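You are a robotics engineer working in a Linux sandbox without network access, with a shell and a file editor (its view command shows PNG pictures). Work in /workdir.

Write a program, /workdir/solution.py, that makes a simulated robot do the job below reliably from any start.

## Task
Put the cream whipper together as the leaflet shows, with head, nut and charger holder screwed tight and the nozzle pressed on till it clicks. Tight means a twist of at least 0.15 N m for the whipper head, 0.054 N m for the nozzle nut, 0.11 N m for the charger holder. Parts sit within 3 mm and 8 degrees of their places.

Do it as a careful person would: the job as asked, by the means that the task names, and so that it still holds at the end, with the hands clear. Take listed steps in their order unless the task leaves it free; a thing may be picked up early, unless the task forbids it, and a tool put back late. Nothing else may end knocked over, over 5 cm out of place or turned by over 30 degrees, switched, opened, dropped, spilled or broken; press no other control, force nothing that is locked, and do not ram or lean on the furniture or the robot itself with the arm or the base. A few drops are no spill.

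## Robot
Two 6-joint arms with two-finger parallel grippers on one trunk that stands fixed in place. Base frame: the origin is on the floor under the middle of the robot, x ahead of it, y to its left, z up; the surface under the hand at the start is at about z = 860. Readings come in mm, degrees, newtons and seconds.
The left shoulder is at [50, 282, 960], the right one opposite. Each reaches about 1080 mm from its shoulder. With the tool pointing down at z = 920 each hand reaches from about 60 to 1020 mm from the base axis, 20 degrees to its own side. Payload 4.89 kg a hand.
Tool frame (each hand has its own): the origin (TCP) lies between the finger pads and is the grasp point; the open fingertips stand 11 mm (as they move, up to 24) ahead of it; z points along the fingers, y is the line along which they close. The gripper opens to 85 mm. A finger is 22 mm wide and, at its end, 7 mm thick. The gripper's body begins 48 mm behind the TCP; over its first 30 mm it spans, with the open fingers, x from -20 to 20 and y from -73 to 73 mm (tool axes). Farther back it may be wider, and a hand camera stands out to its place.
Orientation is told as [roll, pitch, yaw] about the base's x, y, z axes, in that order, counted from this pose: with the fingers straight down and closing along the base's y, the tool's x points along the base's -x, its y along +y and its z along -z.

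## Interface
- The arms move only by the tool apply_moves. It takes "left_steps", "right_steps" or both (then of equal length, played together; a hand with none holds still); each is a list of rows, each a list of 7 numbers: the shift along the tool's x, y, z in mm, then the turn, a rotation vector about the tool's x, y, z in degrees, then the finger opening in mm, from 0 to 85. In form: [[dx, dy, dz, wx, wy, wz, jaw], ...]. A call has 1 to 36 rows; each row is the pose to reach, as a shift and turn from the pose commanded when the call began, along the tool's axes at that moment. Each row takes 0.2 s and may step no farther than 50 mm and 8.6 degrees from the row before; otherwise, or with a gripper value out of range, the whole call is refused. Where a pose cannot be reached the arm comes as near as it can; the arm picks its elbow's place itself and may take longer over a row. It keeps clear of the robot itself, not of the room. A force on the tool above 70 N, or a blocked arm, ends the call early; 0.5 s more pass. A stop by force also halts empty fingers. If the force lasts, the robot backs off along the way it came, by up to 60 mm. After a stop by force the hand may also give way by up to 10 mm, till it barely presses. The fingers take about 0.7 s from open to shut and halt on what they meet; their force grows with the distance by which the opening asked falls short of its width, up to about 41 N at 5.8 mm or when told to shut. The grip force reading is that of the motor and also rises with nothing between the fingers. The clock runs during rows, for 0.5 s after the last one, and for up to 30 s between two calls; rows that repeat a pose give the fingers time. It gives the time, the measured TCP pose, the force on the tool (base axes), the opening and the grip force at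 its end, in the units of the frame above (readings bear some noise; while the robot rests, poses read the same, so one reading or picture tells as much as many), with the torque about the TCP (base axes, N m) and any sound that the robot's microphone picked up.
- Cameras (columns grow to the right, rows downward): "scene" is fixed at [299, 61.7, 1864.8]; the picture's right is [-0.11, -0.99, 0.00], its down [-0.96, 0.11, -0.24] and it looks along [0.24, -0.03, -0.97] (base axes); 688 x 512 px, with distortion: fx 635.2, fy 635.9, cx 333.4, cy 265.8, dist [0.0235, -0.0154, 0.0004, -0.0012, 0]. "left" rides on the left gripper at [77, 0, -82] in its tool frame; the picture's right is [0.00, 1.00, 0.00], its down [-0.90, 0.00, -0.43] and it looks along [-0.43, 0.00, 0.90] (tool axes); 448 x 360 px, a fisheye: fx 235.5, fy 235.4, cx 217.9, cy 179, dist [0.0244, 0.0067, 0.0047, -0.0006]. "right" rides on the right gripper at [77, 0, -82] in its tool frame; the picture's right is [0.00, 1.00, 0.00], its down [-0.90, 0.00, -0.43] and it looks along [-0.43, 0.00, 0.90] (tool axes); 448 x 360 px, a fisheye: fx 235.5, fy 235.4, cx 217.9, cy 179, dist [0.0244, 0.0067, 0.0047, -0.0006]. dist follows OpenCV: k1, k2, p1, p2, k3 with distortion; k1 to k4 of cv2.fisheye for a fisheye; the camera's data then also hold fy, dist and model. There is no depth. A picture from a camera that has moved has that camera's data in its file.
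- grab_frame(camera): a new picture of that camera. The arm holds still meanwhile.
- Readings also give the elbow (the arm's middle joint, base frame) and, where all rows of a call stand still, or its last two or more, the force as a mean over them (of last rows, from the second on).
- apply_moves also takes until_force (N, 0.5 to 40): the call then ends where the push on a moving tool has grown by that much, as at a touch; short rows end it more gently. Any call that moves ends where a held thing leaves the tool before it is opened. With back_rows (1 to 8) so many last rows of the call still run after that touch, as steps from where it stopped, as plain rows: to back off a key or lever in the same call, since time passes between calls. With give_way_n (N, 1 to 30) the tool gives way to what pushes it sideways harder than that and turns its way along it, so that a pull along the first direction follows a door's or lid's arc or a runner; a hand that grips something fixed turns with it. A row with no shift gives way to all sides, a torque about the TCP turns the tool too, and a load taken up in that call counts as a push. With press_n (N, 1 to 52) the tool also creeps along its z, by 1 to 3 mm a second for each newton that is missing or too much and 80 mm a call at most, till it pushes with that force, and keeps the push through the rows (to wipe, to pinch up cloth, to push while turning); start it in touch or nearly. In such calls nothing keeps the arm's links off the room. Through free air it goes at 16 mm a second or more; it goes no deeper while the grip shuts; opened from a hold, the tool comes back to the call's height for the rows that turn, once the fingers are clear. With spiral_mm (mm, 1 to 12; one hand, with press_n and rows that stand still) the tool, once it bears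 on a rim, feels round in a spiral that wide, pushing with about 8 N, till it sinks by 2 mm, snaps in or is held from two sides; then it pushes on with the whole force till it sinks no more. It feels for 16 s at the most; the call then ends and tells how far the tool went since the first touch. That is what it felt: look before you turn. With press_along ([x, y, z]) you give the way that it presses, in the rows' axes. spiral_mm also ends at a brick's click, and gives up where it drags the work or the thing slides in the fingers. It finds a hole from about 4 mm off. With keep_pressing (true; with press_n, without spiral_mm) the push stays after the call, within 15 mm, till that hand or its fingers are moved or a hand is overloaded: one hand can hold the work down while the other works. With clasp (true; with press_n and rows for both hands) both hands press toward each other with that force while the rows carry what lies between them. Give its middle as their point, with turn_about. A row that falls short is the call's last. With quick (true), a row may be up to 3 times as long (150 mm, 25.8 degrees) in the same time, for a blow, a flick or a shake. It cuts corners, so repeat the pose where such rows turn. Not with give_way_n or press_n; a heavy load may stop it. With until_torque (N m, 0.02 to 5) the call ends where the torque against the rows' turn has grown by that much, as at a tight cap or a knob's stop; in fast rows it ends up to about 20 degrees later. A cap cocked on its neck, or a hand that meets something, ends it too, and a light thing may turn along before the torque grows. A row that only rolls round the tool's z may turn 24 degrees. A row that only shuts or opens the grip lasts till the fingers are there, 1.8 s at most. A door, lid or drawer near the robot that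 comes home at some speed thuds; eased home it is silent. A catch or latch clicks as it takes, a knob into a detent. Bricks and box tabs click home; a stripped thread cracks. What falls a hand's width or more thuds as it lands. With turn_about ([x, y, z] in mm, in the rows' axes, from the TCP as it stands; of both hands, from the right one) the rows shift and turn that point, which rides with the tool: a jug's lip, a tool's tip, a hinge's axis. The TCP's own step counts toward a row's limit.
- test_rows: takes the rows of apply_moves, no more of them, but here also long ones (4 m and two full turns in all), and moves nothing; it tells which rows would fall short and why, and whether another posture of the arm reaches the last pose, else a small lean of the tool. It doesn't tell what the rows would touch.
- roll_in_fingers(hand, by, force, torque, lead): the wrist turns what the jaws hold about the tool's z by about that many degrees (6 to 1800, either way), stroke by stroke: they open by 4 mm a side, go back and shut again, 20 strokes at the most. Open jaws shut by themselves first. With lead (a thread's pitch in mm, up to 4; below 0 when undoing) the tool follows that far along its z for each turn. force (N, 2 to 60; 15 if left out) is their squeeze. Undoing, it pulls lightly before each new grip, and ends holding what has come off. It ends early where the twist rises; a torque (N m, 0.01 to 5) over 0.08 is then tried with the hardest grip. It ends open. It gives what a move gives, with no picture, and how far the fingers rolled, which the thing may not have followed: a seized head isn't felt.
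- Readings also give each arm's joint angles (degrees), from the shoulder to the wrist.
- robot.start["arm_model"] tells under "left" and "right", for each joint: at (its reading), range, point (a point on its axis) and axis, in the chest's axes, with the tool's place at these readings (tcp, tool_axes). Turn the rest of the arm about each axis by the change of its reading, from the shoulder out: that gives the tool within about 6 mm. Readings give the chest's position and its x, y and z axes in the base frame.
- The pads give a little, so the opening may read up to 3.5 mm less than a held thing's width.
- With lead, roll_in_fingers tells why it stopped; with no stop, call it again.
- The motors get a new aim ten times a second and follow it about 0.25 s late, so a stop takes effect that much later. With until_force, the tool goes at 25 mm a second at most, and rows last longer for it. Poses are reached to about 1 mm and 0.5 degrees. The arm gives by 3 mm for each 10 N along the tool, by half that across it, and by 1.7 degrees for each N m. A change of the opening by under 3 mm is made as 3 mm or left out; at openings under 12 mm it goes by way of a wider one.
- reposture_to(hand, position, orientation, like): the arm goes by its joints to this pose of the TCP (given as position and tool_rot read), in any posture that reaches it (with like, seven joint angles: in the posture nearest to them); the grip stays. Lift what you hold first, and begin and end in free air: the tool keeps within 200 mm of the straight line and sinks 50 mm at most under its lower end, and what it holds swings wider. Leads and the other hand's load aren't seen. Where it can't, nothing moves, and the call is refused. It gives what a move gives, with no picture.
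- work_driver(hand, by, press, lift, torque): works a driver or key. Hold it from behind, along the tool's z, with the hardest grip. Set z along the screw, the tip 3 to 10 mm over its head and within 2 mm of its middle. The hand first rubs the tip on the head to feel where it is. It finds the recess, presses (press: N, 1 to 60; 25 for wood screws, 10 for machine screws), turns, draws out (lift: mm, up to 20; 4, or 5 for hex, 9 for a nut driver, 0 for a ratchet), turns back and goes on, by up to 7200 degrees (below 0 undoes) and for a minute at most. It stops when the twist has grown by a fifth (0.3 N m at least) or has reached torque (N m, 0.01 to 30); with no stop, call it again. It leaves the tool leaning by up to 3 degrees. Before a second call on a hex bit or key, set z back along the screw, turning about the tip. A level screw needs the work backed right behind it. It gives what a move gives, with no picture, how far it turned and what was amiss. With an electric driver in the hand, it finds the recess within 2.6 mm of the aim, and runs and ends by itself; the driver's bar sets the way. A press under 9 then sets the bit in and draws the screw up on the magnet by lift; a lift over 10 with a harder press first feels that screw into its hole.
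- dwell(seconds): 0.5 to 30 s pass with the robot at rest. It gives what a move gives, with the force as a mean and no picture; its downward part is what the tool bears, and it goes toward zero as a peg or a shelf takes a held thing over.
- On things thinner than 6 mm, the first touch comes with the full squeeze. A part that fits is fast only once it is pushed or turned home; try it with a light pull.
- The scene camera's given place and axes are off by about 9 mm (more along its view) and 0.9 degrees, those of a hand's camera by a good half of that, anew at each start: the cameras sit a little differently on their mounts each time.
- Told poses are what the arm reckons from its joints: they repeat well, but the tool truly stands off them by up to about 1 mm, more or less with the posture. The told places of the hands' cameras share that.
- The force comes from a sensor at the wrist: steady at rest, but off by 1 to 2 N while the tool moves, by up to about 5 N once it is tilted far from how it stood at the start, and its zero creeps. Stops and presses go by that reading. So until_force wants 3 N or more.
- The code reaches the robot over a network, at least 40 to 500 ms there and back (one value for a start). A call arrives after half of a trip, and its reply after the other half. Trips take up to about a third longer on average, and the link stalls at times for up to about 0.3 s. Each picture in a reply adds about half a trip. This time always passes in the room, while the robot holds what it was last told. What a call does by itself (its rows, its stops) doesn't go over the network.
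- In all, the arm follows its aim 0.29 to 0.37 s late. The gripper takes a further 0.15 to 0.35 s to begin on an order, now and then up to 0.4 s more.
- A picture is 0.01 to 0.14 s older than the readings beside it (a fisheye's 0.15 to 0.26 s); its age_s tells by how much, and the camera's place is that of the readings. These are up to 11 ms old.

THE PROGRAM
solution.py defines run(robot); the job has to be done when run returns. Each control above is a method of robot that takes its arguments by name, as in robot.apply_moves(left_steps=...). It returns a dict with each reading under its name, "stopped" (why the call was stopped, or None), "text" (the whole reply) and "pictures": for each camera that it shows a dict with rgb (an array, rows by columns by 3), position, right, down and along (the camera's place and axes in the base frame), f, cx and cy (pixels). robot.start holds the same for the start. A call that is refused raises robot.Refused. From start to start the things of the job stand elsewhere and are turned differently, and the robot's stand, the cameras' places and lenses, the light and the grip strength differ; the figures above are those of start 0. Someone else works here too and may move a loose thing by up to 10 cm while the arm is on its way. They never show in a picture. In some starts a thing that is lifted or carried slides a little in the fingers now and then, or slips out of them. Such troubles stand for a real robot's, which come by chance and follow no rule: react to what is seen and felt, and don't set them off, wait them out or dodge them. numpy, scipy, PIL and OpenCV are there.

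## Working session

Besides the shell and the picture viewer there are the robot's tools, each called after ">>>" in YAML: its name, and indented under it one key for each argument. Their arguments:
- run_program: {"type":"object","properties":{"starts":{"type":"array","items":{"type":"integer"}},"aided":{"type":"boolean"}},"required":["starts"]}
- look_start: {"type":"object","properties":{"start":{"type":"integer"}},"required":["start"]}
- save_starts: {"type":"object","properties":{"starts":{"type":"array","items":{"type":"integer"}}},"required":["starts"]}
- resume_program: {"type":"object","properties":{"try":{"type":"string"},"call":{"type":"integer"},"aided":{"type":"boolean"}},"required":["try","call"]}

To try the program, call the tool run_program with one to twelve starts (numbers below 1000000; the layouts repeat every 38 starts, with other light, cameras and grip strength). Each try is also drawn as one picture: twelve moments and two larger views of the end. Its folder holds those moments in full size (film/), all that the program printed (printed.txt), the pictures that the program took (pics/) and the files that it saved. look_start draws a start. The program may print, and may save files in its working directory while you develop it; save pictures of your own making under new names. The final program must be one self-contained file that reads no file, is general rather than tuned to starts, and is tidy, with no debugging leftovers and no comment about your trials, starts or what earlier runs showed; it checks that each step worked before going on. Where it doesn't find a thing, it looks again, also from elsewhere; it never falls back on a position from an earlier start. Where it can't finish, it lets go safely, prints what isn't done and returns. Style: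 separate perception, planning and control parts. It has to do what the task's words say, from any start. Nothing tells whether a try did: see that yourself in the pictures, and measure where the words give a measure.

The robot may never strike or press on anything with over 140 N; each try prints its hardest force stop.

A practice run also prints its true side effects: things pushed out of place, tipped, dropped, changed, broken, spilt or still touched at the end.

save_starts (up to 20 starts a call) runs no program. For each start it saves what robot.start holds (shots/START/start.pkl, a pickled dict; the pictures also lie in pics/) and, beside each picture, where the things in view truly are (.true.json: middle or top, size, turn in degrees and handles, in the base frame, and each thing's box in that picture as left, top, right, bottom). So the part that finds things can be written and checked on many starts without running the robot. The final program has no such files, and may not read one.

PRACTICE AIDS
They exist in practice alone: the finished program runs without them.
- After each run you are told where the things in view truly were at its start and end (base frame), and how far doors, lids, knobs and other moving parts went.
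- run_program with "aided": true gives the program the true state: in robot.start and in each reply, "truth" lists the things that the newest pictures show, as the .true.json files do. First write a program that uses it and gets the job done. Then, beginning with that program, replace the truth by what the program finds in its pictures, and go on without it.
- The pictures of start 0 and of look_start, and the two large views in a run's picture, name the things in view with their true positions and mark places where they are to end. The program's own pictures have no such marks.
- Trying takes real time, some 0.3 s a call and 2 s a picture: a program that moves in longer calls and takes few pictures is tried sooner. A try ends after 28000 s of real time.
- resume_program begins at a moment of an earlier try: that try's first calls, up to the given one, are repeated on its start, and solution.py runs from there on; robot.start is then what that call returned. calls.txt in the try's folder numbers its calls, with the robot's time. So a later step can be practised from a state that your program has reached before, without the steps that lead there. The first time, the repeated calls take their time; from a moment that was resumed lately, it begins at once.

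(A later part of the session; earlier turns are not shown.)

```bash
cd /workdir && cat src/e_plan.py
```

```text
CAMERA_AT = np.array([77.0, 0.0, -82.0])
LINK_RADIUS, CEILING, CARRY_GAP = 62.0, 1270.0, 30.0
PICK_LEAN, LEANS = 30.0, (0, 20, -20, -35, -50)
LAST_STROKE, FULL_STROKE = 50.0, 360.0
LYING_STATIONS = {"tube": (3, 12), "head": (3,), "nut": (1.5, -2), "nozzle": (1.5, 5, -4, 14),
                  "charger": (24, 32, 40), "holder": (20, 32, 42, 4)}

# A way to take a part; a transfer also has the tool pose in which the part is set down again.
Plan = namedtuple("Plan", "merit arm grasp release", defaults=[None])


def hand_boxes(opening):
    """Lowest and highest corners, in the tool's frame, of boxes round the gripper and its camera."""
    half, tip, wide = opening / 2, fingertip(opening), 63 + 0.14 * opening
    finger = [[(-11, half, tip - 38), (11, half + 7.5, tip)], [(-14, half, tip - 45), (14, half + 19, tip - 28)]]
    knuckle = [[(-21, half / 2, -50), (21, min(73, half + 42), tip - 45)]]
    body = [[(-22, -wide, -95), (22, wide, -49)], [(-40, -22, -160), (40, 22, -76)],
            [(-31, -35, -160), (31, 35, -76)], [CAMERA_AT - (55, 24, 45), CAMERA_AT + (25, 24, 22)]]
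    boxes = [np.multiply(pair, [1, side, 1]) for pair in (finger, knuckle) for side in (1, -1)] + [body]
    return np.sort(np.concatenate(boxes), axis=1)


def corners_of(boxes):
    return np.array([corner for box in boxes for corner in itertools.product(*box.T)])


def spine(arm, angles):
    """Points along the middle of the arm, from the elbow to the gripper."""
    tool, joints, _ = arm.kinematics.forward(angles)
    chain = [joints[2], joints[3], joints[4], joints[5] - tool.axis * 100, joints[5] - tool.axis * 30]
    return np.vstack([np.linspace(a, b, int(np.linalg.norm(b - a) / 50) + 2) for a, b in zip(chain, chain[1:])])


def parking(arm):
    return tool_pose([330, arm.side * 450, 1200])


def parked_twin(arm):
    """Points along the other arm, which is this one's mirror image, as it stands parked."""
    angles = arm.kinematics.solve(parking(arm))
    tool, joints, _ = arm.kinematics.forward(angles)
    ends = [np.linspace(joints[1], joints[2], 9), np.linspace(joints[5], tool.p, 4)]
    return np.vstack([spine(arm, angles), *ends]) * [1, -1, 1]


def arm_skin(arm, tool, opening):
    """Points on the arm and its hand in a tool pose."""
    hand = [list(itertools.product(*(np.linspace(low, high, int((high - low) / 10) + 2) for low, high in box.T)))
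            for box in hand_boxes(opening)]
    ball = LINK_RADIUS * unit(list(itertools.product((-1, -0.3, 0.3, 1), repeat=3)))
    return np.vstack([tool.to_world(np.vstack(hand)), *(spine(arm, arm.kinematics.solve(tool))[:, None] + ball)])


def clearance(arm, tool, opening, obstacles, load=None):
    """The least gap between the arm, with what it holds, and the obstacles; very low if out of reach."""
    angles = arm.kinematics.solve(tool)
    if angles is None:
        return -1000.0
    boxes = hand_boxes(opening)
    gaps = [tool.to_world(corners_of(boxes[4:]))[:, 2].min() - BOARD_TOP]
    if load is not None:
        boxes = np.concatenate([boxes, [[load.skin.min(axis=0), load.skin.max(axis=0)]]])
    near = tool.to_local(obstacles)
    near = near[(np.abs(near - [0, 0, -40]) < 170).all(axis=1)]
    if len(near):
        gaps.append(np.maximum(boxes[:, None, 0] - near, near - boxes[:, None, 1]).max(axis=2).min())
    links = spine(arm, angles)
    gaps += [cdist(links, obstacles[::3]).min() - LINK_RADIUS, links[:, 2].min() - LINK_RADIUS - BOARD_TOP,
             cdist(links, arm.twin).min() - 2.3 * LINK_RADIUS]
    return float(min(gaps))


def way_up(tool):
    """The steepest direction in which the open fingers slide off a part."""
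    closing = tool.R[:, 1]
    return unit(Z - closing * closing[2])


def access(arm, tool, opening, obstacles, enough=12.0):
    """The least gap in a tool pose and on the way up from it, as far as it matters."""
    room = enough
    for rise in (0, 25, 55, 90):
        room = min(room, clearance(arm, tool.shifted(way_up(tool) * rise), opening, obstacles))
        if room < -8:
            break
    return room


def ease_of(arm, tool, wound=False):
    """A small bonus for poses on the arm's own side, with the wrist mid-range or wound back for screwing."""
    angles = arm.kinematics.solve(tool)
    if angles is None:
        return 0.0
    return arm.side * tool.p[1] / 150 - ((arm.stroke(angles) - (320 if wound else 169)) / 150) ** 2


def headroom(arm, scene, opening):
    """The nearest tool pose straight above in which the jaws can go to an opening without meeting anything."""
    obstacles, widths = scene.obstacles(), np.linspace(arm.opening, opening, 5)
    poses = (arm.aim.shifted(way_up(arm.aim) * rise) for rise in range(0, 121, 12))
    return next((pose for pose in poses if all(clearance(arm, pose, w, obstacles) > 5 for w in widths)), arm.aim)


def find_way(arm, scene, start, goal, opening, load, ceiling=CEILING):
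    """Waypoints to a goal: up, across over or round everything in the way, and down; None if there are none.

    A held part is rather taken round a thing than high over it.
    """
    obstacles, far = scene.obstacles(load and load.shape.name), flat_distance(start.p, goal.p) > 110
    above, room = (17, 3) if not far else (85, 20) if load is None else (17, 10)
    hanging = np.vstack([corners_of(hand_boxes(opening))] + ([] if load is None else [load.skin]))
    sideways = heading(bearing(goal.p - start.p) + 90)

    def raised(pose, z):
        heights = np.arange(max(z, pose.p[2]), pose.p[2] - 1e-6, -10)
        return next((pose.at_height(h) for h in heights if arm.reaches(pose.at_height(h))), pose)

    def clear(pose):
        return (pose.to_world(hanging)[:, 2].min() > BOARD_TOP + above
                and clearance(arm, pose, opening, obstacles, load) > room)

    def leg(first, last):
        angles = arm.kinematics.solve(first)
        return arm.kinematics.path(first, arm.angles if angles is None else angles, last, 25, 15)

    heights = np.arange((min if far else max)(start.p[2], goal.p[2]), ceiling, 12)
    ways = [(z, z, 0, 0) for z in heights]
    ways += [(z + abs(aside) / 5 + (400 if load is None else 40), z, aside, share)
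             for z in heights[1::3] for aside in (60, -60, 120, -120) for share in (0.5, 0.2, 0.8)]
    for _, z, aside, share in sorted(ways):
        up, over = raised(start, z), raised(goal, z)
        path, detour = leg(up, over), []
        if path and aside:
            detour = [path[int(share * len(path))].at_height(z).shifted(sideways * aside)]
            if not arm.reaches(detour[0]) or load and scene.leeway(load.carried_by(detour[0]).middle) < 35:
                continue
            path = leg(up, detour[0]) + leg(detour[0], over)
        if path and all(clear(pose) for pose in path[:-1]):
            return [up] * int(up.p[2] > start.p[2] + 0.5) + detour + [over] * int(over.p[2] > goal.p[2] + 0.5) + [goal]
    return None


def route(arm, scene, goal):
    way = find_way(arm, scene, arm.aim, goal, arm.opening, arm.load)
    if way is None:
        raise Blocked(f"the {arm.name} arm finds no free way")
    return way


def best_transfer(plans, scene, thing):
    """The first of some transfers in which the part can be carried low, else high; or None."""
    def can_carry(plan, ceiling):
        load, (start, goal) = thing.seen_from(plan.grasp), (pose.shifted(Z * 20) for pose in plan[2:])
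        return find_way(plan.arm, scene, start, goal, grip_on(load).width, load, ceiling)

    rounds = zip(itertools.tee(itertools.islice(plans, 8)), (BOARD_TOP + 140, CEILING))
    return next((plan for some, ceiling in rounds for plan in some if can_carry(plan, ceiling)), None)


def plan_ascent(arm, scene, goal):
    """A low tool pose beside the whipper from which the held part is raised to the goal, or None.

    It lies well inside the board, so that a part that slips out has a short fall and stays in reach.
    """
    obstacles, bottle = scene.obstacles(), scene.parts["bottle"].pose.p
    held, there = arm.load.carried_by(arm.aim).middle, arm.load.carried_by(goal)
    spots = [bottle + radius * heading(angle) for radius in (70, 90, 108, 135) for angle in range(0, 360, 20)]
    spots.sort(key=lambda p: flat_distance(p, bottle) + flat_distance(p, held) / 2 + 2 * max(0, 95 - scene.leeway(p)))
    poses = (goal.shifted(spot + Z * height - [*there.middle[:2], there.bottom])
             for spot in spots[:40] for height in (25, 55))
    free = (pose for pose in poses if all(clearance(arm, pose.at_height(z), arm.opening, obstacles, arm.load) > 12
                                          for z in np.linspace(pose.p[2], goal.p[2], 7)))
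    return next((pose for pose in itertools.islice(free, 5) if arm.aim.p[2] < pose.p[2] + 70
                 and find_way(arm, scene, arm.aim, pose, arm.opening, arm.load, pose.p[2] + 70)), None)


def viewpoints(arm, scene, thing, count):
    """Tool poses that show a thing close up from different sides, past whatever the hand holds."""
    obstacles = scene.obstacles()
    if thing.shape.name in scene.fitted:
        others, top = [], max(thing.top, scene.top - 25)
    else:
        others, top = scene.others(thing.shape.name), thing.top
    hang, back = (0, 0) if arm.load is None else (arm.load.top - 12, 45)
    best = (0, [])
    for rise in (35, 55, 80, 110, 145, 185):
        good = []
        for yaw in range(0, 360, 30):
            tool = tool_pose([*thing.middle[:2], top + hang + rise], yaw).shifted(heading(yaw) * back)
            hidden = np.any([other.hides(thing.face, tool.to_world(CAMERA_AT)) for other in others], axis=0)
            if hidden.mean() < 0.2 and clearance(arm, tool, arm.opening, obstacles, arm.load) > 10:
                good.append((arm.kinematics.solve(tool)[5], tool))
        for choice in itertools.combinations(sorted(good, key=lambda entry: entry[0]), count):
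            rolls = np.array([roll for roll, _ in choice])
            spread = min(np.diff(rolls).min(), 360 - np.ptp(rolls), 118) - np.abs(rolls).max() / 30
            best = max(best, (spread, choice), key=lambda entry: entry[0])
        if best[0] > 80:
            break
    if not best[1]:
        raise Setback(f"the {arm.name} camera gets no view of the {thing.shape.name}")
    choice = sorted(best[1], key=lambda entry: entry[0], reverse=bool(arm.angles[5] > 0))
    return [tool for _, tool in choice]


def standing_grasp(thing, yaw, lean=0.0, height=None):
    """Jaws on a standing part; leaning ones take a low rim by their lower corners."""
    grip, tool = GRIPS[thing.shape.name], tool_pose([0, 0, 0], yaw, lean)
    corner = 9 * np.sign(lean) if thing.shape in (TUBE, GASKET) else 0
    height = max(grip.height if height is None else height, 0 if corner else 1 + 11 * abs(tool.R[2, 0]))
    return tool.shifted(thing.pose.p + Z * height - tool.to_world([corner, -grip.off_centre, fingertip(grip.width)]))


def lying_grasp(thing, station, lean, roll, facing=-1):
    """Jaws across a lying part, their leading corner that far from its foot, rolled about its axis."""
    axis, grip = thing.pose.axis, GRIPS[thing.shape.name]
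    tool = tool_pose([0, 0, 0], bearing(facing * axis), lean + facing * thing.shape.recline)
    tool = tool.turned(axis * roll, np.zeros(3))
    tips = tool.to_world([(x, y * (grip.opening / 2 + 7), fingertip(grip.width)) for x in (-11, 11) for y in (-1, 1)])
    on_axis, up = thing.pose.p + axis * (station - (tips @ axis).min()), np.cross(facing * axis, tool.R[:, 1])
    lowest = max(thing.bottom + 1.3, thing.middle[2] - 9)
    return tool.shifted(on_axis + up * (lowest - on_axis[2] - tips[:, 2].min()) / up[2])


def end_grasp(thing, aside, lean, side):
    """Jaws on both ends of a lying part, that far beside its axis."""
    yaw, tip = bearing(thing.pose.axis) + 90 * side, fingertip(thing.shape.height)
    tool = tool_pose(thing.middle + heading(yaw) * aside, yaw, lean)
    return tool.at_height(max(thing.bottom + 1.3, thing.middle[2] - 9) + 11 * abs(tool.R[2, 0])) @ Pose(-Z * tip)


def with_lever(thing, obstacles):
    """The obstacles, and what stands out from the part itself."""
    outside = np.hypot(*thing.shape.skin[:, :2].T) > thing.shape.radius + 1
    return np.vstack([obstacles, thing.skin[outside]])


def room_to_grip(arm, grasp, thing, obstacles, enough=12.0):
    """The least gap while the open jaws come down round a part and shut on it; none if they just failed to."""
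    if any(np.linalg.norm(missed.p - grasp.p) < 10 and np.linalg.norm(turn_vector(missed.R.T @ grasp.R)) < 18
           for missed in arm.missed_grasps):
        enough = 0.0
    grip = grip_on(thing.seen_from(grasp))
    room = access(arm, grasp, grip.opening, obstacles, enough)
    return room if room < -8 else min(room, clearance(arm, grasp, grip.width, obstacles) + 1)


def plan_pick(arms, scene, thing):
    """The best way to take a standing part such that the same arm can also fit it."""
    name, plans = thing.shape.name, []
    obstacles = with_lever(thing, scene.obstacles(name))
    above = scene.home(name).shifted(Z * (SEATS[name].entry + CARRY_GAP))
    for arm in arms:
        if not any(arm.reaches(standing_grasp(above, yaw)) for yaw in (0, 90)):
            continue
        for lean in (0, 15, -15, 28, -28) if name == "charger" else (0,):
            for yaw in range(0, 360, 10):
                grasp = standing_grasp(thing, yaw, lean)
                room = room_to_grip(arm, grasp, thing, obstacles)
                ease = ease_of(arm, grasp, name in THREADS) + arm.side * above.pose.p[1] / 150
                plans += [Plan(room + ease - abs(lean) / 5, arm, grasp)] * int(room > 0)
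            if any(plan.merit > 8 for plan in plans):
                break
    return max(plans, key=lambda plan: plan.merit, default=None)


def plan_shift(arms, scene, thing):
    """A transfer, with a leaning hand, of a standing part that an upright hand can't get at; or None."""
    obstacles = with_lever(thing, scene.obstacles(thing.shape.name))
    grasps = [(abs(lean) / 15, standing_grasp(thing, yaw, lean)) for lean in LEANS[1:] for yaw in range(0, 360, 12)]
    plan = best_plan(roomy_grasps(arms, thing, grasps, obstacles), thing.shape.name, -2)
    return best_transfer(set_downs(plan, scene, thing), scene, thing)


def roomy_grasps(arms, thing, grasps, obstacles):
    """Plans for (cost, grasp) pairs; the cheap ones are tried first, till dearer ones can't be better."""
    plans = []
    for cost, grasp in sorted(grasps, key=lambda pair: pair[0]):
        if any(plan.merit > 5.5 - cost / 2 for plan in plans):
            break
        plans += [Plan(room_to_grip(arm, grasp, thing, obstacles, 5) + ease_of(arm, grasp) / 4 - cost / 2, arm, grasp)
                  for arm in arms]
    return plans


def best_plan(plans, name, least=-8):
    plan = max(plans, key=lambda plan: plan.merit, default=None)
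    if plan is None or plan.merit < least:
        raise Setback(f"no hand gets at the {name}")
    return plan


def free_spots(scene, name, near):
    """Places on the board with room all round, the handiest first."""
    grid = level_grid(scene.board, (90, 360), 30).reshape(-1, 3)
    room = cdist(grid[:, :2], np.vstack([thing.skin for thing in scene.others(name)])[::3, :2]).min(axis=1)
    from_whipper = np.linalg.norm(grid - scene.parts["bottle"].pose.p, axis=1)
    cost = (np.linalg.norm(grid - near, axis=1) / 2 + np.abs(from_whipper - 190) + 4 * np.maximum(0, 85 - room)
            + 2 * np.maximum(0, np.abs(scene.board.to_local(grid)[:, 0] + 15) - 45))
    spots = []
    for i in np.argsort(cost):
        if room[i] > max(45, PARTS[name].radius + 25) and all(flat_distance(grid[i], spot) > 50 for spot in spots):
            spots.append(grid[i])
    return spots[:20]


def set_downs(plan, scene, thing):
    """The transfers that stand a part, taken in this way, on a free spot; the handiest first."""
    arm, name, load = plan.arm, thing.shape.name, thing.seen_from(plan.grasp)
    obstacles = scene.obstacles(name)
    for spot in free_spots(scene, name, thing.middle):
        poses = [upright(spot, yaw) @ load.pose.inverse() for yaw in range(0, 360, 15)]
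        for pose in sorted(filter(arm.reaches, poses), key=arm.kinematics.slack, reverse=True):
            if (access(arm, pose, GRIPS[name].opening, obstacles) > 8 and arm.kinematics.slack(pose) > 15
                    and arm.reaches(pose.shifted(Z * 150))):
                yield plan._replace(release=pose)
                break


def leaning_grasps(arms, thing, obstacles):
    """The ways to take a lying part from which it can be stood up, the best first."""
    name, plans = thing.shape.name, []
    for arm, (rank, station), roll in itertools.product(arms, enumerate(LYING_STATIONS[name]), (0, 10, -10)):
        if 0 < station < 35 and not (roll and name == "nut"):
            grasp = lying_grasp(thing, station, PICK_LEAN, roll)
            room = room_to_grip(arm, grasp, thing, obstacles)
            if room > 3:
                plans.append(Plan(room + ease_of(arm, grasp) - rank - abs(roll) / 2, arm, grasp))
    return sorted(plans, key=lambda plan: -plan.merit)


def plan_erect(arms, scene, thing):
    """A way to take a lying part with a leaning hand and stand it up, or None.

    The charger hardly stands on its neck, so it goes straight to its seat instead.
    """
    plans = leaning_grasps(arms, thing, with_lever(thing, scene.obstacles(thing.shape.name)))[:4]
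    if thing.shape is CHARGER:
        return next((plan for plan in plans for way in insertions(plan.arm, scene, thing.seen_from(plan.grasp))
                     if way.merit > 4), None)
    transfers = (way for plan in plans for way in itertools.islice(set_downs(plan, scene, thing), 3))
    return best_transfer(transfers, scene, thing)


def relay_grasps(thing):
    """(cost, grasp, the part's pose with its x to what is to be up) for laying a part down elsewhere."""
    shape = thing.shape
    if thing.upside_down:
        laid = lying(shape, np.zeros(3), 0)
        hold = laid.pose.inverse() @ lying_grasp(laid, shape.height / 2 - 7, PICK_LEAN - shape.recline, 0, facing=1)
        frames = map(thing.pose.spun, range(0, 360, 10))
        return [(0, frame @ hold, frame) for frame in frames
                if frame.to_local(thing.skin)[:, 0].min() > -shape.radius - 0.5]
    across = itertools.product(enumerate(LYING_STATIONS[shape.name]), LEANS, (0, 12, -12), (1, -1))
    grasps = [(rank / 2 + abs(roll) / 2 + abs(lean) / 15, lying_grasp(thing, station, lean, roll, facing))
              for (rank, station), lean, roll, facing in across]
    grasps += [(3 + abs(aside) / 4 + abs(lean) / 15, end_grasp(thing, aside, lean, side))
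               for aside, lean, side in itertools.product((0, 4, -4), LEANS[:4], (1, -1)) if shape is not HEAD]
    return [(cost, grasp, along(thing.pose.p, thing.pose.axis)) for cost, grasp in grasps]


def lay_downs(arms, scene, thing):
    """The transfers that lay a badly placed or overturned part down where it can be stood up."""
    name, obstacles, grasps = thing.shape.name, scene.obstacles(thing.shape.name), relay_grasps(thing)
    plan = best_plan(roomy_grasps(arms, thing, [way[:2] for way in grasps], with_lever(thing, obstacles)), name, -2)
    hold = next(frame.inverse() @ grasp for _, grasp, frame in grasps if grasp is plan.grasp)
    for spot in free_spots(scene, name, thing.middle):
        for azimuth in scene.board.yaw + np.array([0, 45, -45, 90, -90, 135, -135, 180]):
            laid = [lying(thing.shape, spot, azimuth + error) for error in (0, 12, -12)]
            if (room_to_grip(plan.arm, laid[0].pose @ hold, laid[0], obstacles) > 8
                    and all(leaning_grasps(arms, outcome, obstacles) for outcome in laid)):
                yield plan._replace(release=laid[0].pose @ hold)
                break


def at_the_edge(scene):
    """The parts that could roll off the board, the nearest to its edge first; small ones may only seem to stand."""
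    leeway = {name: scene.leeway(thing.middle) for name, thing in scene.parts.items()
              if not thing.standing or thing.shape in (NUT, NOZZLE)}
    return [name for name in sorted(leeway, key=leeway.get) if -3 < leeway[name] < 16]


def plan_handling(arms, scene, name):
    """The next thing to do with a loose part so that it ends standing in a hand."""
    thing = scene.parts[name]
    if thing.standing:
        plan = plan_pick(arms, scene, thing) or plan_shift(arms, scene, thing)
    else:
        plan = None if thing.upside_down else plan_erect(arms, scene, thing)
        plan = plan or best_transfer(lay_downs(arms, scene, thing), scene, thing)
    if plan is None:
        raise Setback(f"there is no room to set the {name} down")
    return plan


def insertions(arm, scene, load):
    """The ways to hold a part on its seat: best with the wrist wound back if it is to be screwed."""
    name = load.shape.name
    obstacles, home, plans = scene.obstacles(name), scene.home(name).pose, []
    for yaw in range(0, 360, 5 if name in THREADS else 15):
        tool = upright(home.p, yaw) @ load.pose.inverse()
        if arm.reaches(tool.shifted(Z * (SEATS[name].entry + CARRY_GAP))) and arm.reaches(tool):
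            angles = arm.kinematics.solve(tool)
            if name in THREADS:
                merit = arm.stroke(angles)
            else:
                merit = access(arm, tool, GRIPS[name].opening, obstacles) - abs(angles[5] - arm.angles[5]) / 150
            plans.append(Plan(merit, arm, tool))
    return plans


def plan_insertion(arm, scene):
    return best_plan(insertions(arm, scene, arm.load), arm.load.shape.name, least=-50).grasp


def plan_regrip(arm, scene, name, wanted=FULL_STROKE, extra=()):
    """A grasp on a part that sits on its seat, with as much of the wanted stroke left as can be."""
    thing, plans = scene.parts[name], []
    obstacles, height = np.vstack([with_lever(thing, scene.obstacles(name)), *extra]), GRIPS[name].height
    if name in THREADS:
        height = max(height, THREADS[name].lowest + scene.home(name).pose.p[2] - thing.pose.p[2])
    for yaw in range(0, 360, 6):
        grasp = standing_grasp(thing, yaw, height=height)
        angles = arm.kinematics.solve(grasp)
        if angles is not None and arm.stroke(angles) > min(wanted, 150):
            swept = [grasp] if wanted > 90 else [grasp.spun(wanted * k / 2) for k in range(3)]
            room = min(clearance(arm, pose.shifted(Z * 4), GRIPS[name].opening, obstacles) for pose in swept)
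            plans.append(Plan(min(room, 9) + min(arm.stroke(angles), wanted) / 60 - abs(angles[5]) / 500, arm, grasp))
    return best_plan(plans, name)


def plan_steadying(arms, scene, name):
    """A grasp on the bottle from the side that leaves the other hand room to screw a part, or None."""
    bottle, plans = scene.parts["bottle"], []
    obstacles, loose = scene.obstacles("bottle"), scene.obstacles(*scene.fitted, name)
    for arm, (lean, height), yaw in itertools.product(arms, ((58, 88), (66, 92), (60, 70)), range(0, 360, 12)):
        grasp = tool_pose(bottle.pose.p + Z * height, yaw, lean) @ Pose(-Z * 7)
        if arm.reaches(grasp):
            before = grasp.shifted(-heading(yaw) * 62)
            room = min(clearance(arm, grasp, 85, obstacles) + 4, access(arm, before, 85, obstacles),
                       clearance(arm, grasp.shifted(-heading(yaw) * 30), 85, obstacles))
            if room > 7:
                spare = min(25, *(clearance(arm, pose, 85, loose) for pose in (grasp, before)))
                slack = min(arm.kinematics.slack(grasp), 40)
                plans.append(Plan(room + spare / 3 + slack / 8 - 3 * arm.side * heading(yaw)[1], arm, grasp, before))
    for plan in sorted(plans, key=lambda plan: -plan.merit)[:30]:
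        other, skin = next(arm for arm in arms if arm is not plan.arm), arm_skin(plan.arm, plan.grasp, 62)
        with contextlib.suppress(Setback):
            regrip = plan_regrip(other, scene, name, extra=[skin])
            angles = np.arange(0, other.stroke(other.kinematics.solve(regrip.grasp)), 30)
            swept = map(regrip.grasp.spun, angles)
            if regrip.merit > 1 and all(access(other, pose, GRIPS[name].opening, skin) > 6 for pose in swept):
                return plan
    return None


def plan_fingering(arm, scene, name, tips, opening, turns=(0,)):
    """Upright tool poses with the fingertips at a point, turned against each other by the given angles."""
    obstacles, plans = scene.obstacles(name, "bottle", "tube"), []
    for yaw in range(0, 360, 15):
        poses = [tool_pose(tips + Z * fingertip(opening), yaw + angle) for angle in turns]
        plans.append(Plan(min(access(arm, pose, opening, obstacles) + ease_of(arm, pose) for pose in poses), arm, poses))
    return best_plan(plans, name).grasp
```

```bash
cd /workdir && cat src/a_shapes.py
```

```text
"""Puts the cream whipper together: tube, gasket, head, nut, nozzle, charger, holder.

Lengths are in mm, angles in degrees, forces in N, torques in N m.
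"""
import contextlib
import copy
import itertools
from collections import namedtuple

import cv2
import numpy as np
from scipy.optimize import least_squares
from scipy.spatial.distance import cdist
from scipy.spatial.transform import Rotation


class Setback(Exception):
    """A step did not work out; it may be tried again."""


class Lost(Setback):
    """A thing is not where it was; the table has to be looked over again."""


class Blocked(Setback):
    """An arm did not get where it was sent."""


class Impasse(Exception):
    """The job can't be finished."""


# ======================================================================================
# Geometry
# ======================================================================================

X, Y, Z = np.eye(3)
TOOL_DOWN = np.diag([-1.0, 1.0, -1.0])


def unit(v):
    v = np.asarray(v, float)
    return v / (np.linalg.norm(v, axis=-1, keepdims=True) + 1e-12)


def turn(vector):
    """Rotation matrix of a rotation vector in degrees."""
    return cv2.Rodrigues(np.radians(np.asarray(vector, float)))[0]


def turn_vector(matrix):
    return Rotation.from_matrix(matrix).as_rotvec(degrees=True)


def heading(angle):
    return np.array([np.cos(np.radians(angle)), np.sin(np.radians(angle)), 0.0])


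def bearing(v):
    return float(np.degrees(np.arctan2(v[1], v[0])))


def wrap(angle, period=360.0):
    return (angle + period / 2) % period - period / 2


def flat_distance(a, b):
    return float(np.hypot(a[0] - b[0], a[1] - b[1]))


class Pose:
    """A rigid placement: position p and axes R (as columns)."""

    def __init__(self, p=(0, 0, 0), R=np.eye(3)):
        self.p, self.R = np.array(p, float), np.array(R, float)

    def __matmul__(self, other):
        return Pose(self.p + self.R @ other.p, self.R @ other.R)

    def inverse(self):
        return Pose(-self.R.T @ self.p, self.R.T)

    def to_world(self, points):
        return np.asarray(points, float) @ self.R.T + self.p

    def to_local(self, points):
        return (np.asarray(points, float) - self.p) @ self.R

    def shifted(self, step):
        return Pose(self.p + step, self.R)

    def at_height(self, z):
        return Pose([self.p[0], self.p[1], z], self.R)

    def turned(self, vector, pivot):
        R = turn(vector)
        return Pose(pivot + R @ (self.p - pivot), R @ self.R)

    def spun(self, angle):
        """Turned about its own z."""
        return Pose(self.p, self.R @ turn(Z * angle))

    @property
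    def axis(self):
        return self.R[:, 2]

    @property
    def yaw(self):
        return bearing(self.R[:, 0])


def upright(p, yaw=0.0):
    return Pose(p, turn(Z * yaw))


def along(p, axis):
    """Pose at p whose z is the given axis."""
    z = unit(axis)
    y = unit(np.cross(z, Z if abs(z[2]) < 0.9 else X))
    return Pose(p, np.column_stack([np.cross(y, z), y, z]))


def tool_pose(p, yaw=0.0, lean=0.0):
    """Fingers down, camera looking toward yaw; lean swings the fingers that way too."""
    return Pose(p, turn(Z * yaw) @ turn(-Y * lean) @ TOOL_DOWN)


# ======================================================================================
# The parts, as solids of revolution
# ======================================================================================

class Lathe:
    """Outline (radius, height[, shows as a line]) run anticlockwise, spun about its z."""

    CELL, SKIN = 0.2, 2

    def __init__(self, outline, place=Pose()):
        self.outline, self.place = outline, place
        self.corners = np.array([c[:2] for c in outline], float)
        self.lined = np.array([len(c) > 2 for c in outline])
        self.sides = np.roll(self.corners, -1, axis=0) - self.corners
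        self.normals = unit(self.sides[:, ::-1] * [1, -1])
        self.radius, self.top = self.corners.max(axis=0)
        mask = np.zeros((int(self.top / self.CELL) + 4, int(self.radius / self.CELL) + 4), np.uint8)
        cv2.fillPoly(mask, [np.round(self.corners / self.CELL + [0, 1]).astype(np.int32)], 1)
        self.solid = cv2.erode(mask, np.ones((2 * self.SKIN + 1,) * 2, np.uint8)) > 0

    def skin(self, gap=4.0):
        """Points spread over the surface."""
        rings = [corner + side * share for corner, side in zip(self.corners, self.sides)
                 for share in np.arange(0, 1, gap / (np.linalg.norm(side) + 1e-6))]
        return self.place.to_world([r * heading(angle) + Z * z for r, z in rings
                                    for angle in np.linspace(0, 360, int(2 * np.pi * r / gap) + 2)[1:]])

    def blocks(self, points, eye):
        """Which of the points this solid hides from the eye (all in its own frame)."""
        middle = Z * self.top / 2
        reach = np.hypot(self.radius, self.top / 2)
        way = unit(eye - points)
        nearest = ((middle - points) * way).sum(axis=1)
        miss = np.linalg.norm(points + way * nearest[:, None] - middle, axis=1)
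        near = (miss < reach) & (nearest > -reach) & (nearest < np.linalg.norm(eye - points, axis=1))
        hidden = np.zeros(len(points), bool)
        if near.any():
            steps = np.maximum(nearest[near] - reach, 0.7)[:, None] + reach * 2 * np.linspace(0, 1, 48) ** 1.6
            q = points[near, None] + way[near, None] * steps[..., None]
            row = np.clip(q[..., 2] / self.CELL + 1.5, 0, self.solid.shape[0] - 1).astype(int)
            col = np.minimum(np.hypot(q[..., 0], q[..., 1]) / self.CELL + 0.5, self.solid.shape[1] - 1)
            hidden[near] = self.solid[row, col.astype(int)].any(axis=1)
        return hidden

    def edges(self, eye, gap):
        """Points and tangents of the contour and of the lined rims, as seen from the eye."""
        points, tangents = [], []
        off, toward = np.hypot(eye[0], eye[1]) + 1e-6, np.arctan2(eye[1], eye[0])
        for i, (r, z) in enumerate(self.corners):
            if r <= 0:
                continue
            count = max(10, int(2 * np.pi * r / gap))
            a = toward + (np.arange(count) + 0.5) * 2 * np.pi / count
            sight = np.column_stack([off * np.cos(a - toward) - r, np.full(count, eye[2] - z)])
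            before, after = sight @ self.normals[i - 1] > 0, sight @ self.normals[i] > 0
            a = a[(before | after) if self.lined[i] else (before != after)]
            points.append(np.column_stack([r * np.cos(a), r * np.sin(a), np.full(len(a), z)]))
            tangents.append(np.column_stack([-np.sin(a), np.cos(a), 0 * a]))
            dr, dz = self.sides[i]
            cosine = (r + dr / dz * (eye[2] - z)) / off if dz > 0.9 else 1.0
            if abs(cosine) < 1:
                count = max(1, int(round(np.hypot(dr, dz) / gap)))
                share = (np.arange(count)[:, None] + 0.5) / count
                for a in toward + np.arccos(cosine) * np.array([1, -1]):
                    out = np.array([np.cos(a), np.sin(a), 0.0])
                    points.append(out * r + Z * z + share * (out * dr + Z * dz))
                    tangents.append(np.tile(unit(out * dr + Z * dz), (count, 1)))
        return np.vstack(points), np.vstack(tangents)


def zone(inner, outer, low, high):
    """Points spread through a ring-shaped space."""
    k = np.arange(40) + 0.5
    r = np.sqrt(inner ** 2 + (outer ** 2 - inner ** 2) * k / 40)
    return np.column_stack([r * np.cos(2.4 * k), r * np.sin(2.4 * k), low + (high - low) * (0.755 * k % 1)])


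class Shape:
    """A part: lathes in one frame, with its foot at the origin and z up as it is fitted.

    Its colour shows on its face while it stands, else on its flank; recline is the slope of its axis when it lies.
    """

    def __init__(self, name, colour, face, lathes, lines=(), flank=None, recline=0.0):
        self.name, self.colour, self.lathes, self.lines, self.recline = name, colour, lathes, lines, recline
        self.face, self.flank = zone(*face), zone(*flank or face)
        self.radius, self.height = lathes[0].radius, lathes[0].top
        self.skin = np.vstack([lathe.skin() for lathe in lathes])

    def hides(self, points, eye):
        hidden = np.zeros(len(points), bool)
        for lathe in self.lathes:
            hidden |= lathe.blocks(lathe.place.to_local(points), lathe.place.to_local(eye))
        return hidden

    def edges(self, eye, gap):
        found = [(lathe.place, *lathe.edges(lathe.place.to_local(eye), gap)) for lathe in self.lathes]
        for start, end in self.lines:
            steps = np.arange(2 * gap, np.linalg.norm(end - start), 4 * gap)
            found.append((along(start, end - start), np.outer(steps, Z), np.tile(Z, (len(steps), 1))))
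        points = np.vstack([place.to_world(p) for place, p, _ in found])
        tangents = np.vstack([t @ place.R.T for place, _, t in found])
        seen = ~self.hides(points, eye)
        return points[seen], tangents[seen]


def rod(start, end, radius):
    span = np.subtract(end, start)
    length = np.linalg.norm(span)
    return Lathe([(0, 0), (radius, 0), (radius, length), (0, length)], along(start, span))


LINE = True
HEAD_DECK = 30.0
INLET = np.array([14.0, 0.0, HEAD_DECK])
STEM = np.array([-16.0, 0.0, HEAD_DECK])
LEVER = [(0, 14.2, 29.2), (0, 20.2, 39.5), (0, 33.4, 38.7), (0, 42.4, 13.4)]

BOTTLE = Shape("bottle", "black", (0, 14, 135, 135), [Lathe(
    [(0, 0), (31, 0), (31, 107), (21, 120), (21.9, 122), (21.9, 135, LINE), (15.8, 135, LINE), (15.8, 3), (0, 3)])])
MOUTH = Shape("mouth", "black", (0, 14, 0, 0), [Lathe([(15.8, 0), (21.9, 0), (21.9, 0.2), (15.8, 0.2)])])
TUBE = Shape("tube", "white", (15, 20, 44, 44), [Lathe(
    [(11.3, 0, LINE), (14.2, 0), (14.2, 42.3), (21.6, 42.3), (21.6, 43.5, LINE), (14.2, 43.5), (14.2, 52, LINE),
     (11.3, 52, LINE)])], flank=(0, 11, 4, 40), recline=9.9)
GASKET = Shape("gasket", "red", (17.5, 20.5, 3, 3), [Lathe([(15.9, 0), (21.8, 0), (21.8, 3.9), (15.9, 3.9)])])
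HEAD = Shape("head", "steel", (0, 26, HEAD_DECK, HEAD_DECK), [
    Lathe([(24, 0), (28.8, 0), (28.8, 28.6), (27.9, 30.2, LINE), (0, 30.2), (0, 22), (24, 22)]),
    Lathe([(5.9, 0), (10.4, 0), (10.4, 10.4, LINE), (5.9, 10.4, LINE)], Pose(INLET)),
    Lathe([(0, 0), (3.3, 0), (3.3, 12.4), (0, 12.4)], Pose(STEM)),
    *[rod(a, b, 3.1) for a, b in zip(LEVER, LEVER[1:])]], flank=(0, 24, 0, 14))
NUT = Shape("nut", "steel", (0, 6, 2, 15), [Lathe(
    [(4.2, 0, LINE), (9.3, 0, LINE), (9.3, 15.5, LINE), (4.3, 15.5), (4.3, 24.5, LINE), (0, 24.5), (0, 13),
     (4.2, 13)])])
NOZZLE = Shape("nozzle", "white", (0, 6, 2, 29), [Lathe(
    [(4.8, 0, LINE), (8, 0), (8, 11.2, LINE), (8.6, 13.2), (8.6, 24), (7.2, 29.4), (3.8, 37.5), (0, 37.5), (0, 12),
     (4.8, 12)])])
CHARGER = Shape("charger", "gold", (0, 7, 20, 58), [Lathe(
    [(0, 0), (3.9, 0), (3.9, 11), (8.7, 20.5), (8.7, 55.5), (7.5, 60.7), (4.4, 63.8), (0, 65.3)])])
HOLDER = Shape("holder", "black", (0, 12, 3, 71), [Lathe(
    [(10.6, 0, LINE), (14.1, 0, LINE), (14.1, 28), (14.7, 29), (14.7, 66.6, LINE), (10, 73.8, LINE), (0, 73.8),
     (0, 70), (10.6, 70)])])

PARTS = {shape.name: shape for shape in (BOTTLE, HEAD, TUBE, GASKET, HOLDER, CHARGER, NOZZLE, NUT)}
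ROLLING = ("nut", "nozzle", "holder", "charger", "tube", "head")
FLAT_TOPPED = ("tube", "head")

# Where a part belongs: its foot in the frame of another part; and how far above that it first
# bears on the other, lands when it misses the hole, and begins to overlap with anything.
Seat = namedtuple("Seat", "base foot touch rim entry")
SEATS = {"tube": Seat("bottle", Z * 93, 0, 42, 42),
         "gasket": Seat("bottle", Z * 136.6, 0, 8.5, 9),
         "head": Seat("bottle", Z * 125, 7.5, 15.5, 20),
         "nut": Seat("head", STEM, 8, 11, 12.4),
         "nozzle": Seat("head", STEM + Z * 16, 7.3, 9, 9),
         "charger": Seat("head", INLET, 0, 10.4, 10.4),
         "holder": Seat("head", INLET, 5.7, 10.4, 65.3)}
LAID_IN = ("tube", "gasket", "charger")
COVERED_BY = {"head": ("tube", "gasket"), "nozzle": ("nut",), "holder": ("charger",)}

# How a standing part is taken: the fingertips' height over its foot, the width in the jaws,
# their opening before and after, how far that width may be off, and how far off its axis they close.
Grip = namedtuple("Grip", "height width opening slack off_centre", defaults=[2.5, 0])
GRIPS = {"tube": Grip(44.6, 28.3, 52),
         "gasket": Grip(0.7, 9.4, 20, 4.8, 16.8),
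         "head": Grip(8, 58, 72),
         "nut": Grip(5.5, 18.3, 29, 1.5),
         "nozzle": Grip(10, 16.3, 29),
         "charger": Grip(34, 17.7, 29),
         "holder": Grip(55, 28, 40)}

# How a part is screwed: pitch; the push while it runs down; the twist that tells it is snug,
# the twist aimed at and the least that will do; the fingertips' least height over its seat;
# and the lift that clears its neighbours when the hand turns back.
Thread = namedtuple("Thread", "pitch press snug tight enough lowest lift")
THREADS = {"head": Thread(3, 12, 0.11, 0.33, 0.22, 8, 42),
           "nut": Thread(1, 5, 0.07, 0.115, 0.08, 11.5, 6),
           "holder": Thread(2, 10, 0.11, 0.19, 0.145, 57, 3)}

TABLE_TOP, BOARD_TOP = 860.0, 872.0
BOARD_HALF = np.array([135.0, 440.0])
BOARD_CORNERS = np.array([[1, 1, 0], [-1, 1, 0], [-1, -1, 0], [1, -1, 0]]) * [*BOARD_HALF, 0]
POST_AT, RING_AT = np.array([-50.0, 220.0, 0.0]), np.array([42.0, -125.0, 0.0])
POST = Shape("post", "wood", (0, 18, 18, 18), [Lathe([(0, 0), (19, 0), (19, 18), (0, 18)])])
RING = Shape("ring", "wood", (5, 14, 11, 11), [Lathe([(4.3, 0), (15.3, 0), (15.3, 10.6, LINE), (4.3, 10.6, LINE)])])
BOARD = Shape("board", "wood", (0, 100, 0, 0), [Lathe(RING.lathes[0].outline, Pose(RING_AT))],
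              list(zip(BOARD_CORNERS, np.roll(BOARD_CORNERS, 1, axis=0))))


class Thing:
    """A part and where it is."""

    def __init__(self, shape, pose):
        self.shape, self.pose = shape, pose

    @property
    def middle(self):
        return self.pose.p + self.pose.axis * self.shape.height / 2

    @property
    def standing(self):
        return self.pose.axis[2] > 0.9

    @property
    def upside_down(self):
        return self.pose.axis[2] < -0.9

    @property
    def face(self):
        return self.pose.to_world(self.shape.face if self.standing else self.shape.flank)

    @property
    def has_heading(self):
        return self.shape.name == "head" or not (self.standing or self.upside_down)

    def hides(self, points, eye):
        return self.shape.hides(self.pose.to_local(points), self.pose.to_local(eye))

    def shifted(self, step):
        return Thing(self.shape, self.pose.shifted(step))

    def spun(self, angle):
        return Thing(self.shape, self.pose.spun(angle))

    def seen_from(self, frame):
        return Thing(self.shape, frame.inverse() @ self.pose)

    def carried_by(self, frame):
        return Thing(self.shape, frame @ self.pose)

    @property
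    def skin(self):
        return self.pose.to_world(self.shape.skin)

    @property
    def top(self):
        return self.skin[:, 2].max()

    @property
    def bottom(self):
        rise = self.pose.axis[2]
        return self.pose.p[2] + (self.shape.lathes[0].corners @ [-np.sqrt(max(0, 1 - rise ** 2)), rise]).min()


def grip_on(load):
    """How a part, given in the tool's frame, lies in the jaws: across them, or from end to end."""
    name, length = load.shape.name, load.shape.height
    return Grip(0, length, min(85, length + 14)) if name in ROLLING and abs(load.pose.axis[1]) > 0.9 else GRIPS[name]


def joined(base, parts):
    """One shape for a thing and the parts that sit on it."""
    shape = copy.copy(base.shape)
    shape.lathes = shape.lathes + [Lathe(lathe.outline, part.seen_from(base.pose).pose @ lathe.place)
                                   for part in parts for lathe in part.shape.lathes]
    return shape


def lying(shape, p, azimuth):
    """A part on its side on the floor point p, with its top toward the azimuth."""
    axis = unit(heading(azimuth) + Z * np.tan(np.radians(shape.recline)))
    thing = Thing(shape, along(-axis * shape.height / 2, axis))
    return thing.shifted(p - Z * thing.bottom)


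def backdrop():
    """Points, in the board's frame, on the leaflet and on a fence before the other things on the table."""
    run, rise = np.arange(-500, 501, 12.0), np.arange(0, 265, 12.0)
    leaflet = [(138 + 0.7 * z, y, z) for y in run if abs(y) < 225 for z in rise]
    behind = [(150 + max(0, k - 84), y, min(k, 84)) for y in run if abs(y) > 210 for k in rise]
    beside = [(x, side * (480 + max(0, k - 84)), min(k, 84)) for x in run if abs(x) < 170 for k in rise[:14]
              for side in (1, -1)]
    return np.array(leaflet + behind + beside)


class Scene:
    """What is known of the table: the board, where each part is, and which parts are fitted."""

    def __init__(self, board):
        self.board, self.parts, self.fitted = board, {}, ["bottle"]
        trunk = [(155, y, z) for y in range(-480, 481, 20) for z in range(860, 1001, 20)]
        self.surroundings = np.vstack([board.to_world(backdrop()), trunk])
        self.fixtures = [Thing(POST, board @ Pose(POST_AT)), Thing(RING, board @ Pose(RING_AT))]
        self.steadying_arm = []

    @property
    def landmark(self):
        """The part by which the whipper is best located at this stage."""
        return next(self.parts[name] for name in ("head", "gasket", "tube", "bottle") if name in self.fitted)

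    @property
    def on_landmark(self):
        return [self.parts[name] for name in self.fitted[self.fitted.index(self.landmark.shape.name) + 1:]]

    @property
    def top(self):
        return max([BOARD_TOP + BOTTLE.height] + [thing.top for thing in self.parts.values()])

    def others(self, *names):
        return [thing for thing in [*self.parts.values(), *self.fixtures] if thing.shape.name not in names]

    def obstacles(self, *names):
        return np.vstack([self.surroundings, *self.steadying_arm, *(thing.skin for thing in self.others(*names))])

    def leeway(self, p):
        """How far inside the board's edge a point is."""
        return (BOARD_HALF - np.abs(self.board.to_local(p)[:2])).min()

    def floors(self, p):
        """The heights at which a thing near this point may rest."""
        return [BOARD_TOP] * int(self.leeway(p) > -12) + [TABLE_TOP] * int(self.leeway(p) < 4)

    def home(self, name):
        """A part as it stands when it is fitted."""
        return Thing(PARTS[name], self.parts[SEATS[name].base].pose @ Pose(SEATS[name].foot))

    def seat(self, name, gap=0.0):
        """Enters a part as being on the whipper, upright, that far above its seat."""
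        home = self.home(name)
        self.parts[name] = Thing(home.shape, upright(home.pose.p + Z * gap, self.parts.get(name, home).pose.yaw))
        if name not in self.fitted:
            self.fitted.append(name)

    def remove(self, name):
        if name in self.fitted:
            self.fitted.remove(name)
        return self.parts.pop(name)

    def move_whipper(self, landmark):
        """Takes all fitted parts along to where the landmark is now seen."""
        old = self.landmark.pose
        motion = upright([*landmark.pose.p[:2], old.p[2]], landmark.pose.yaw) @ old.inverse()
        for name in self.fitted:
            self.parts[name] = self.parts[name].carried_by(motion)
```

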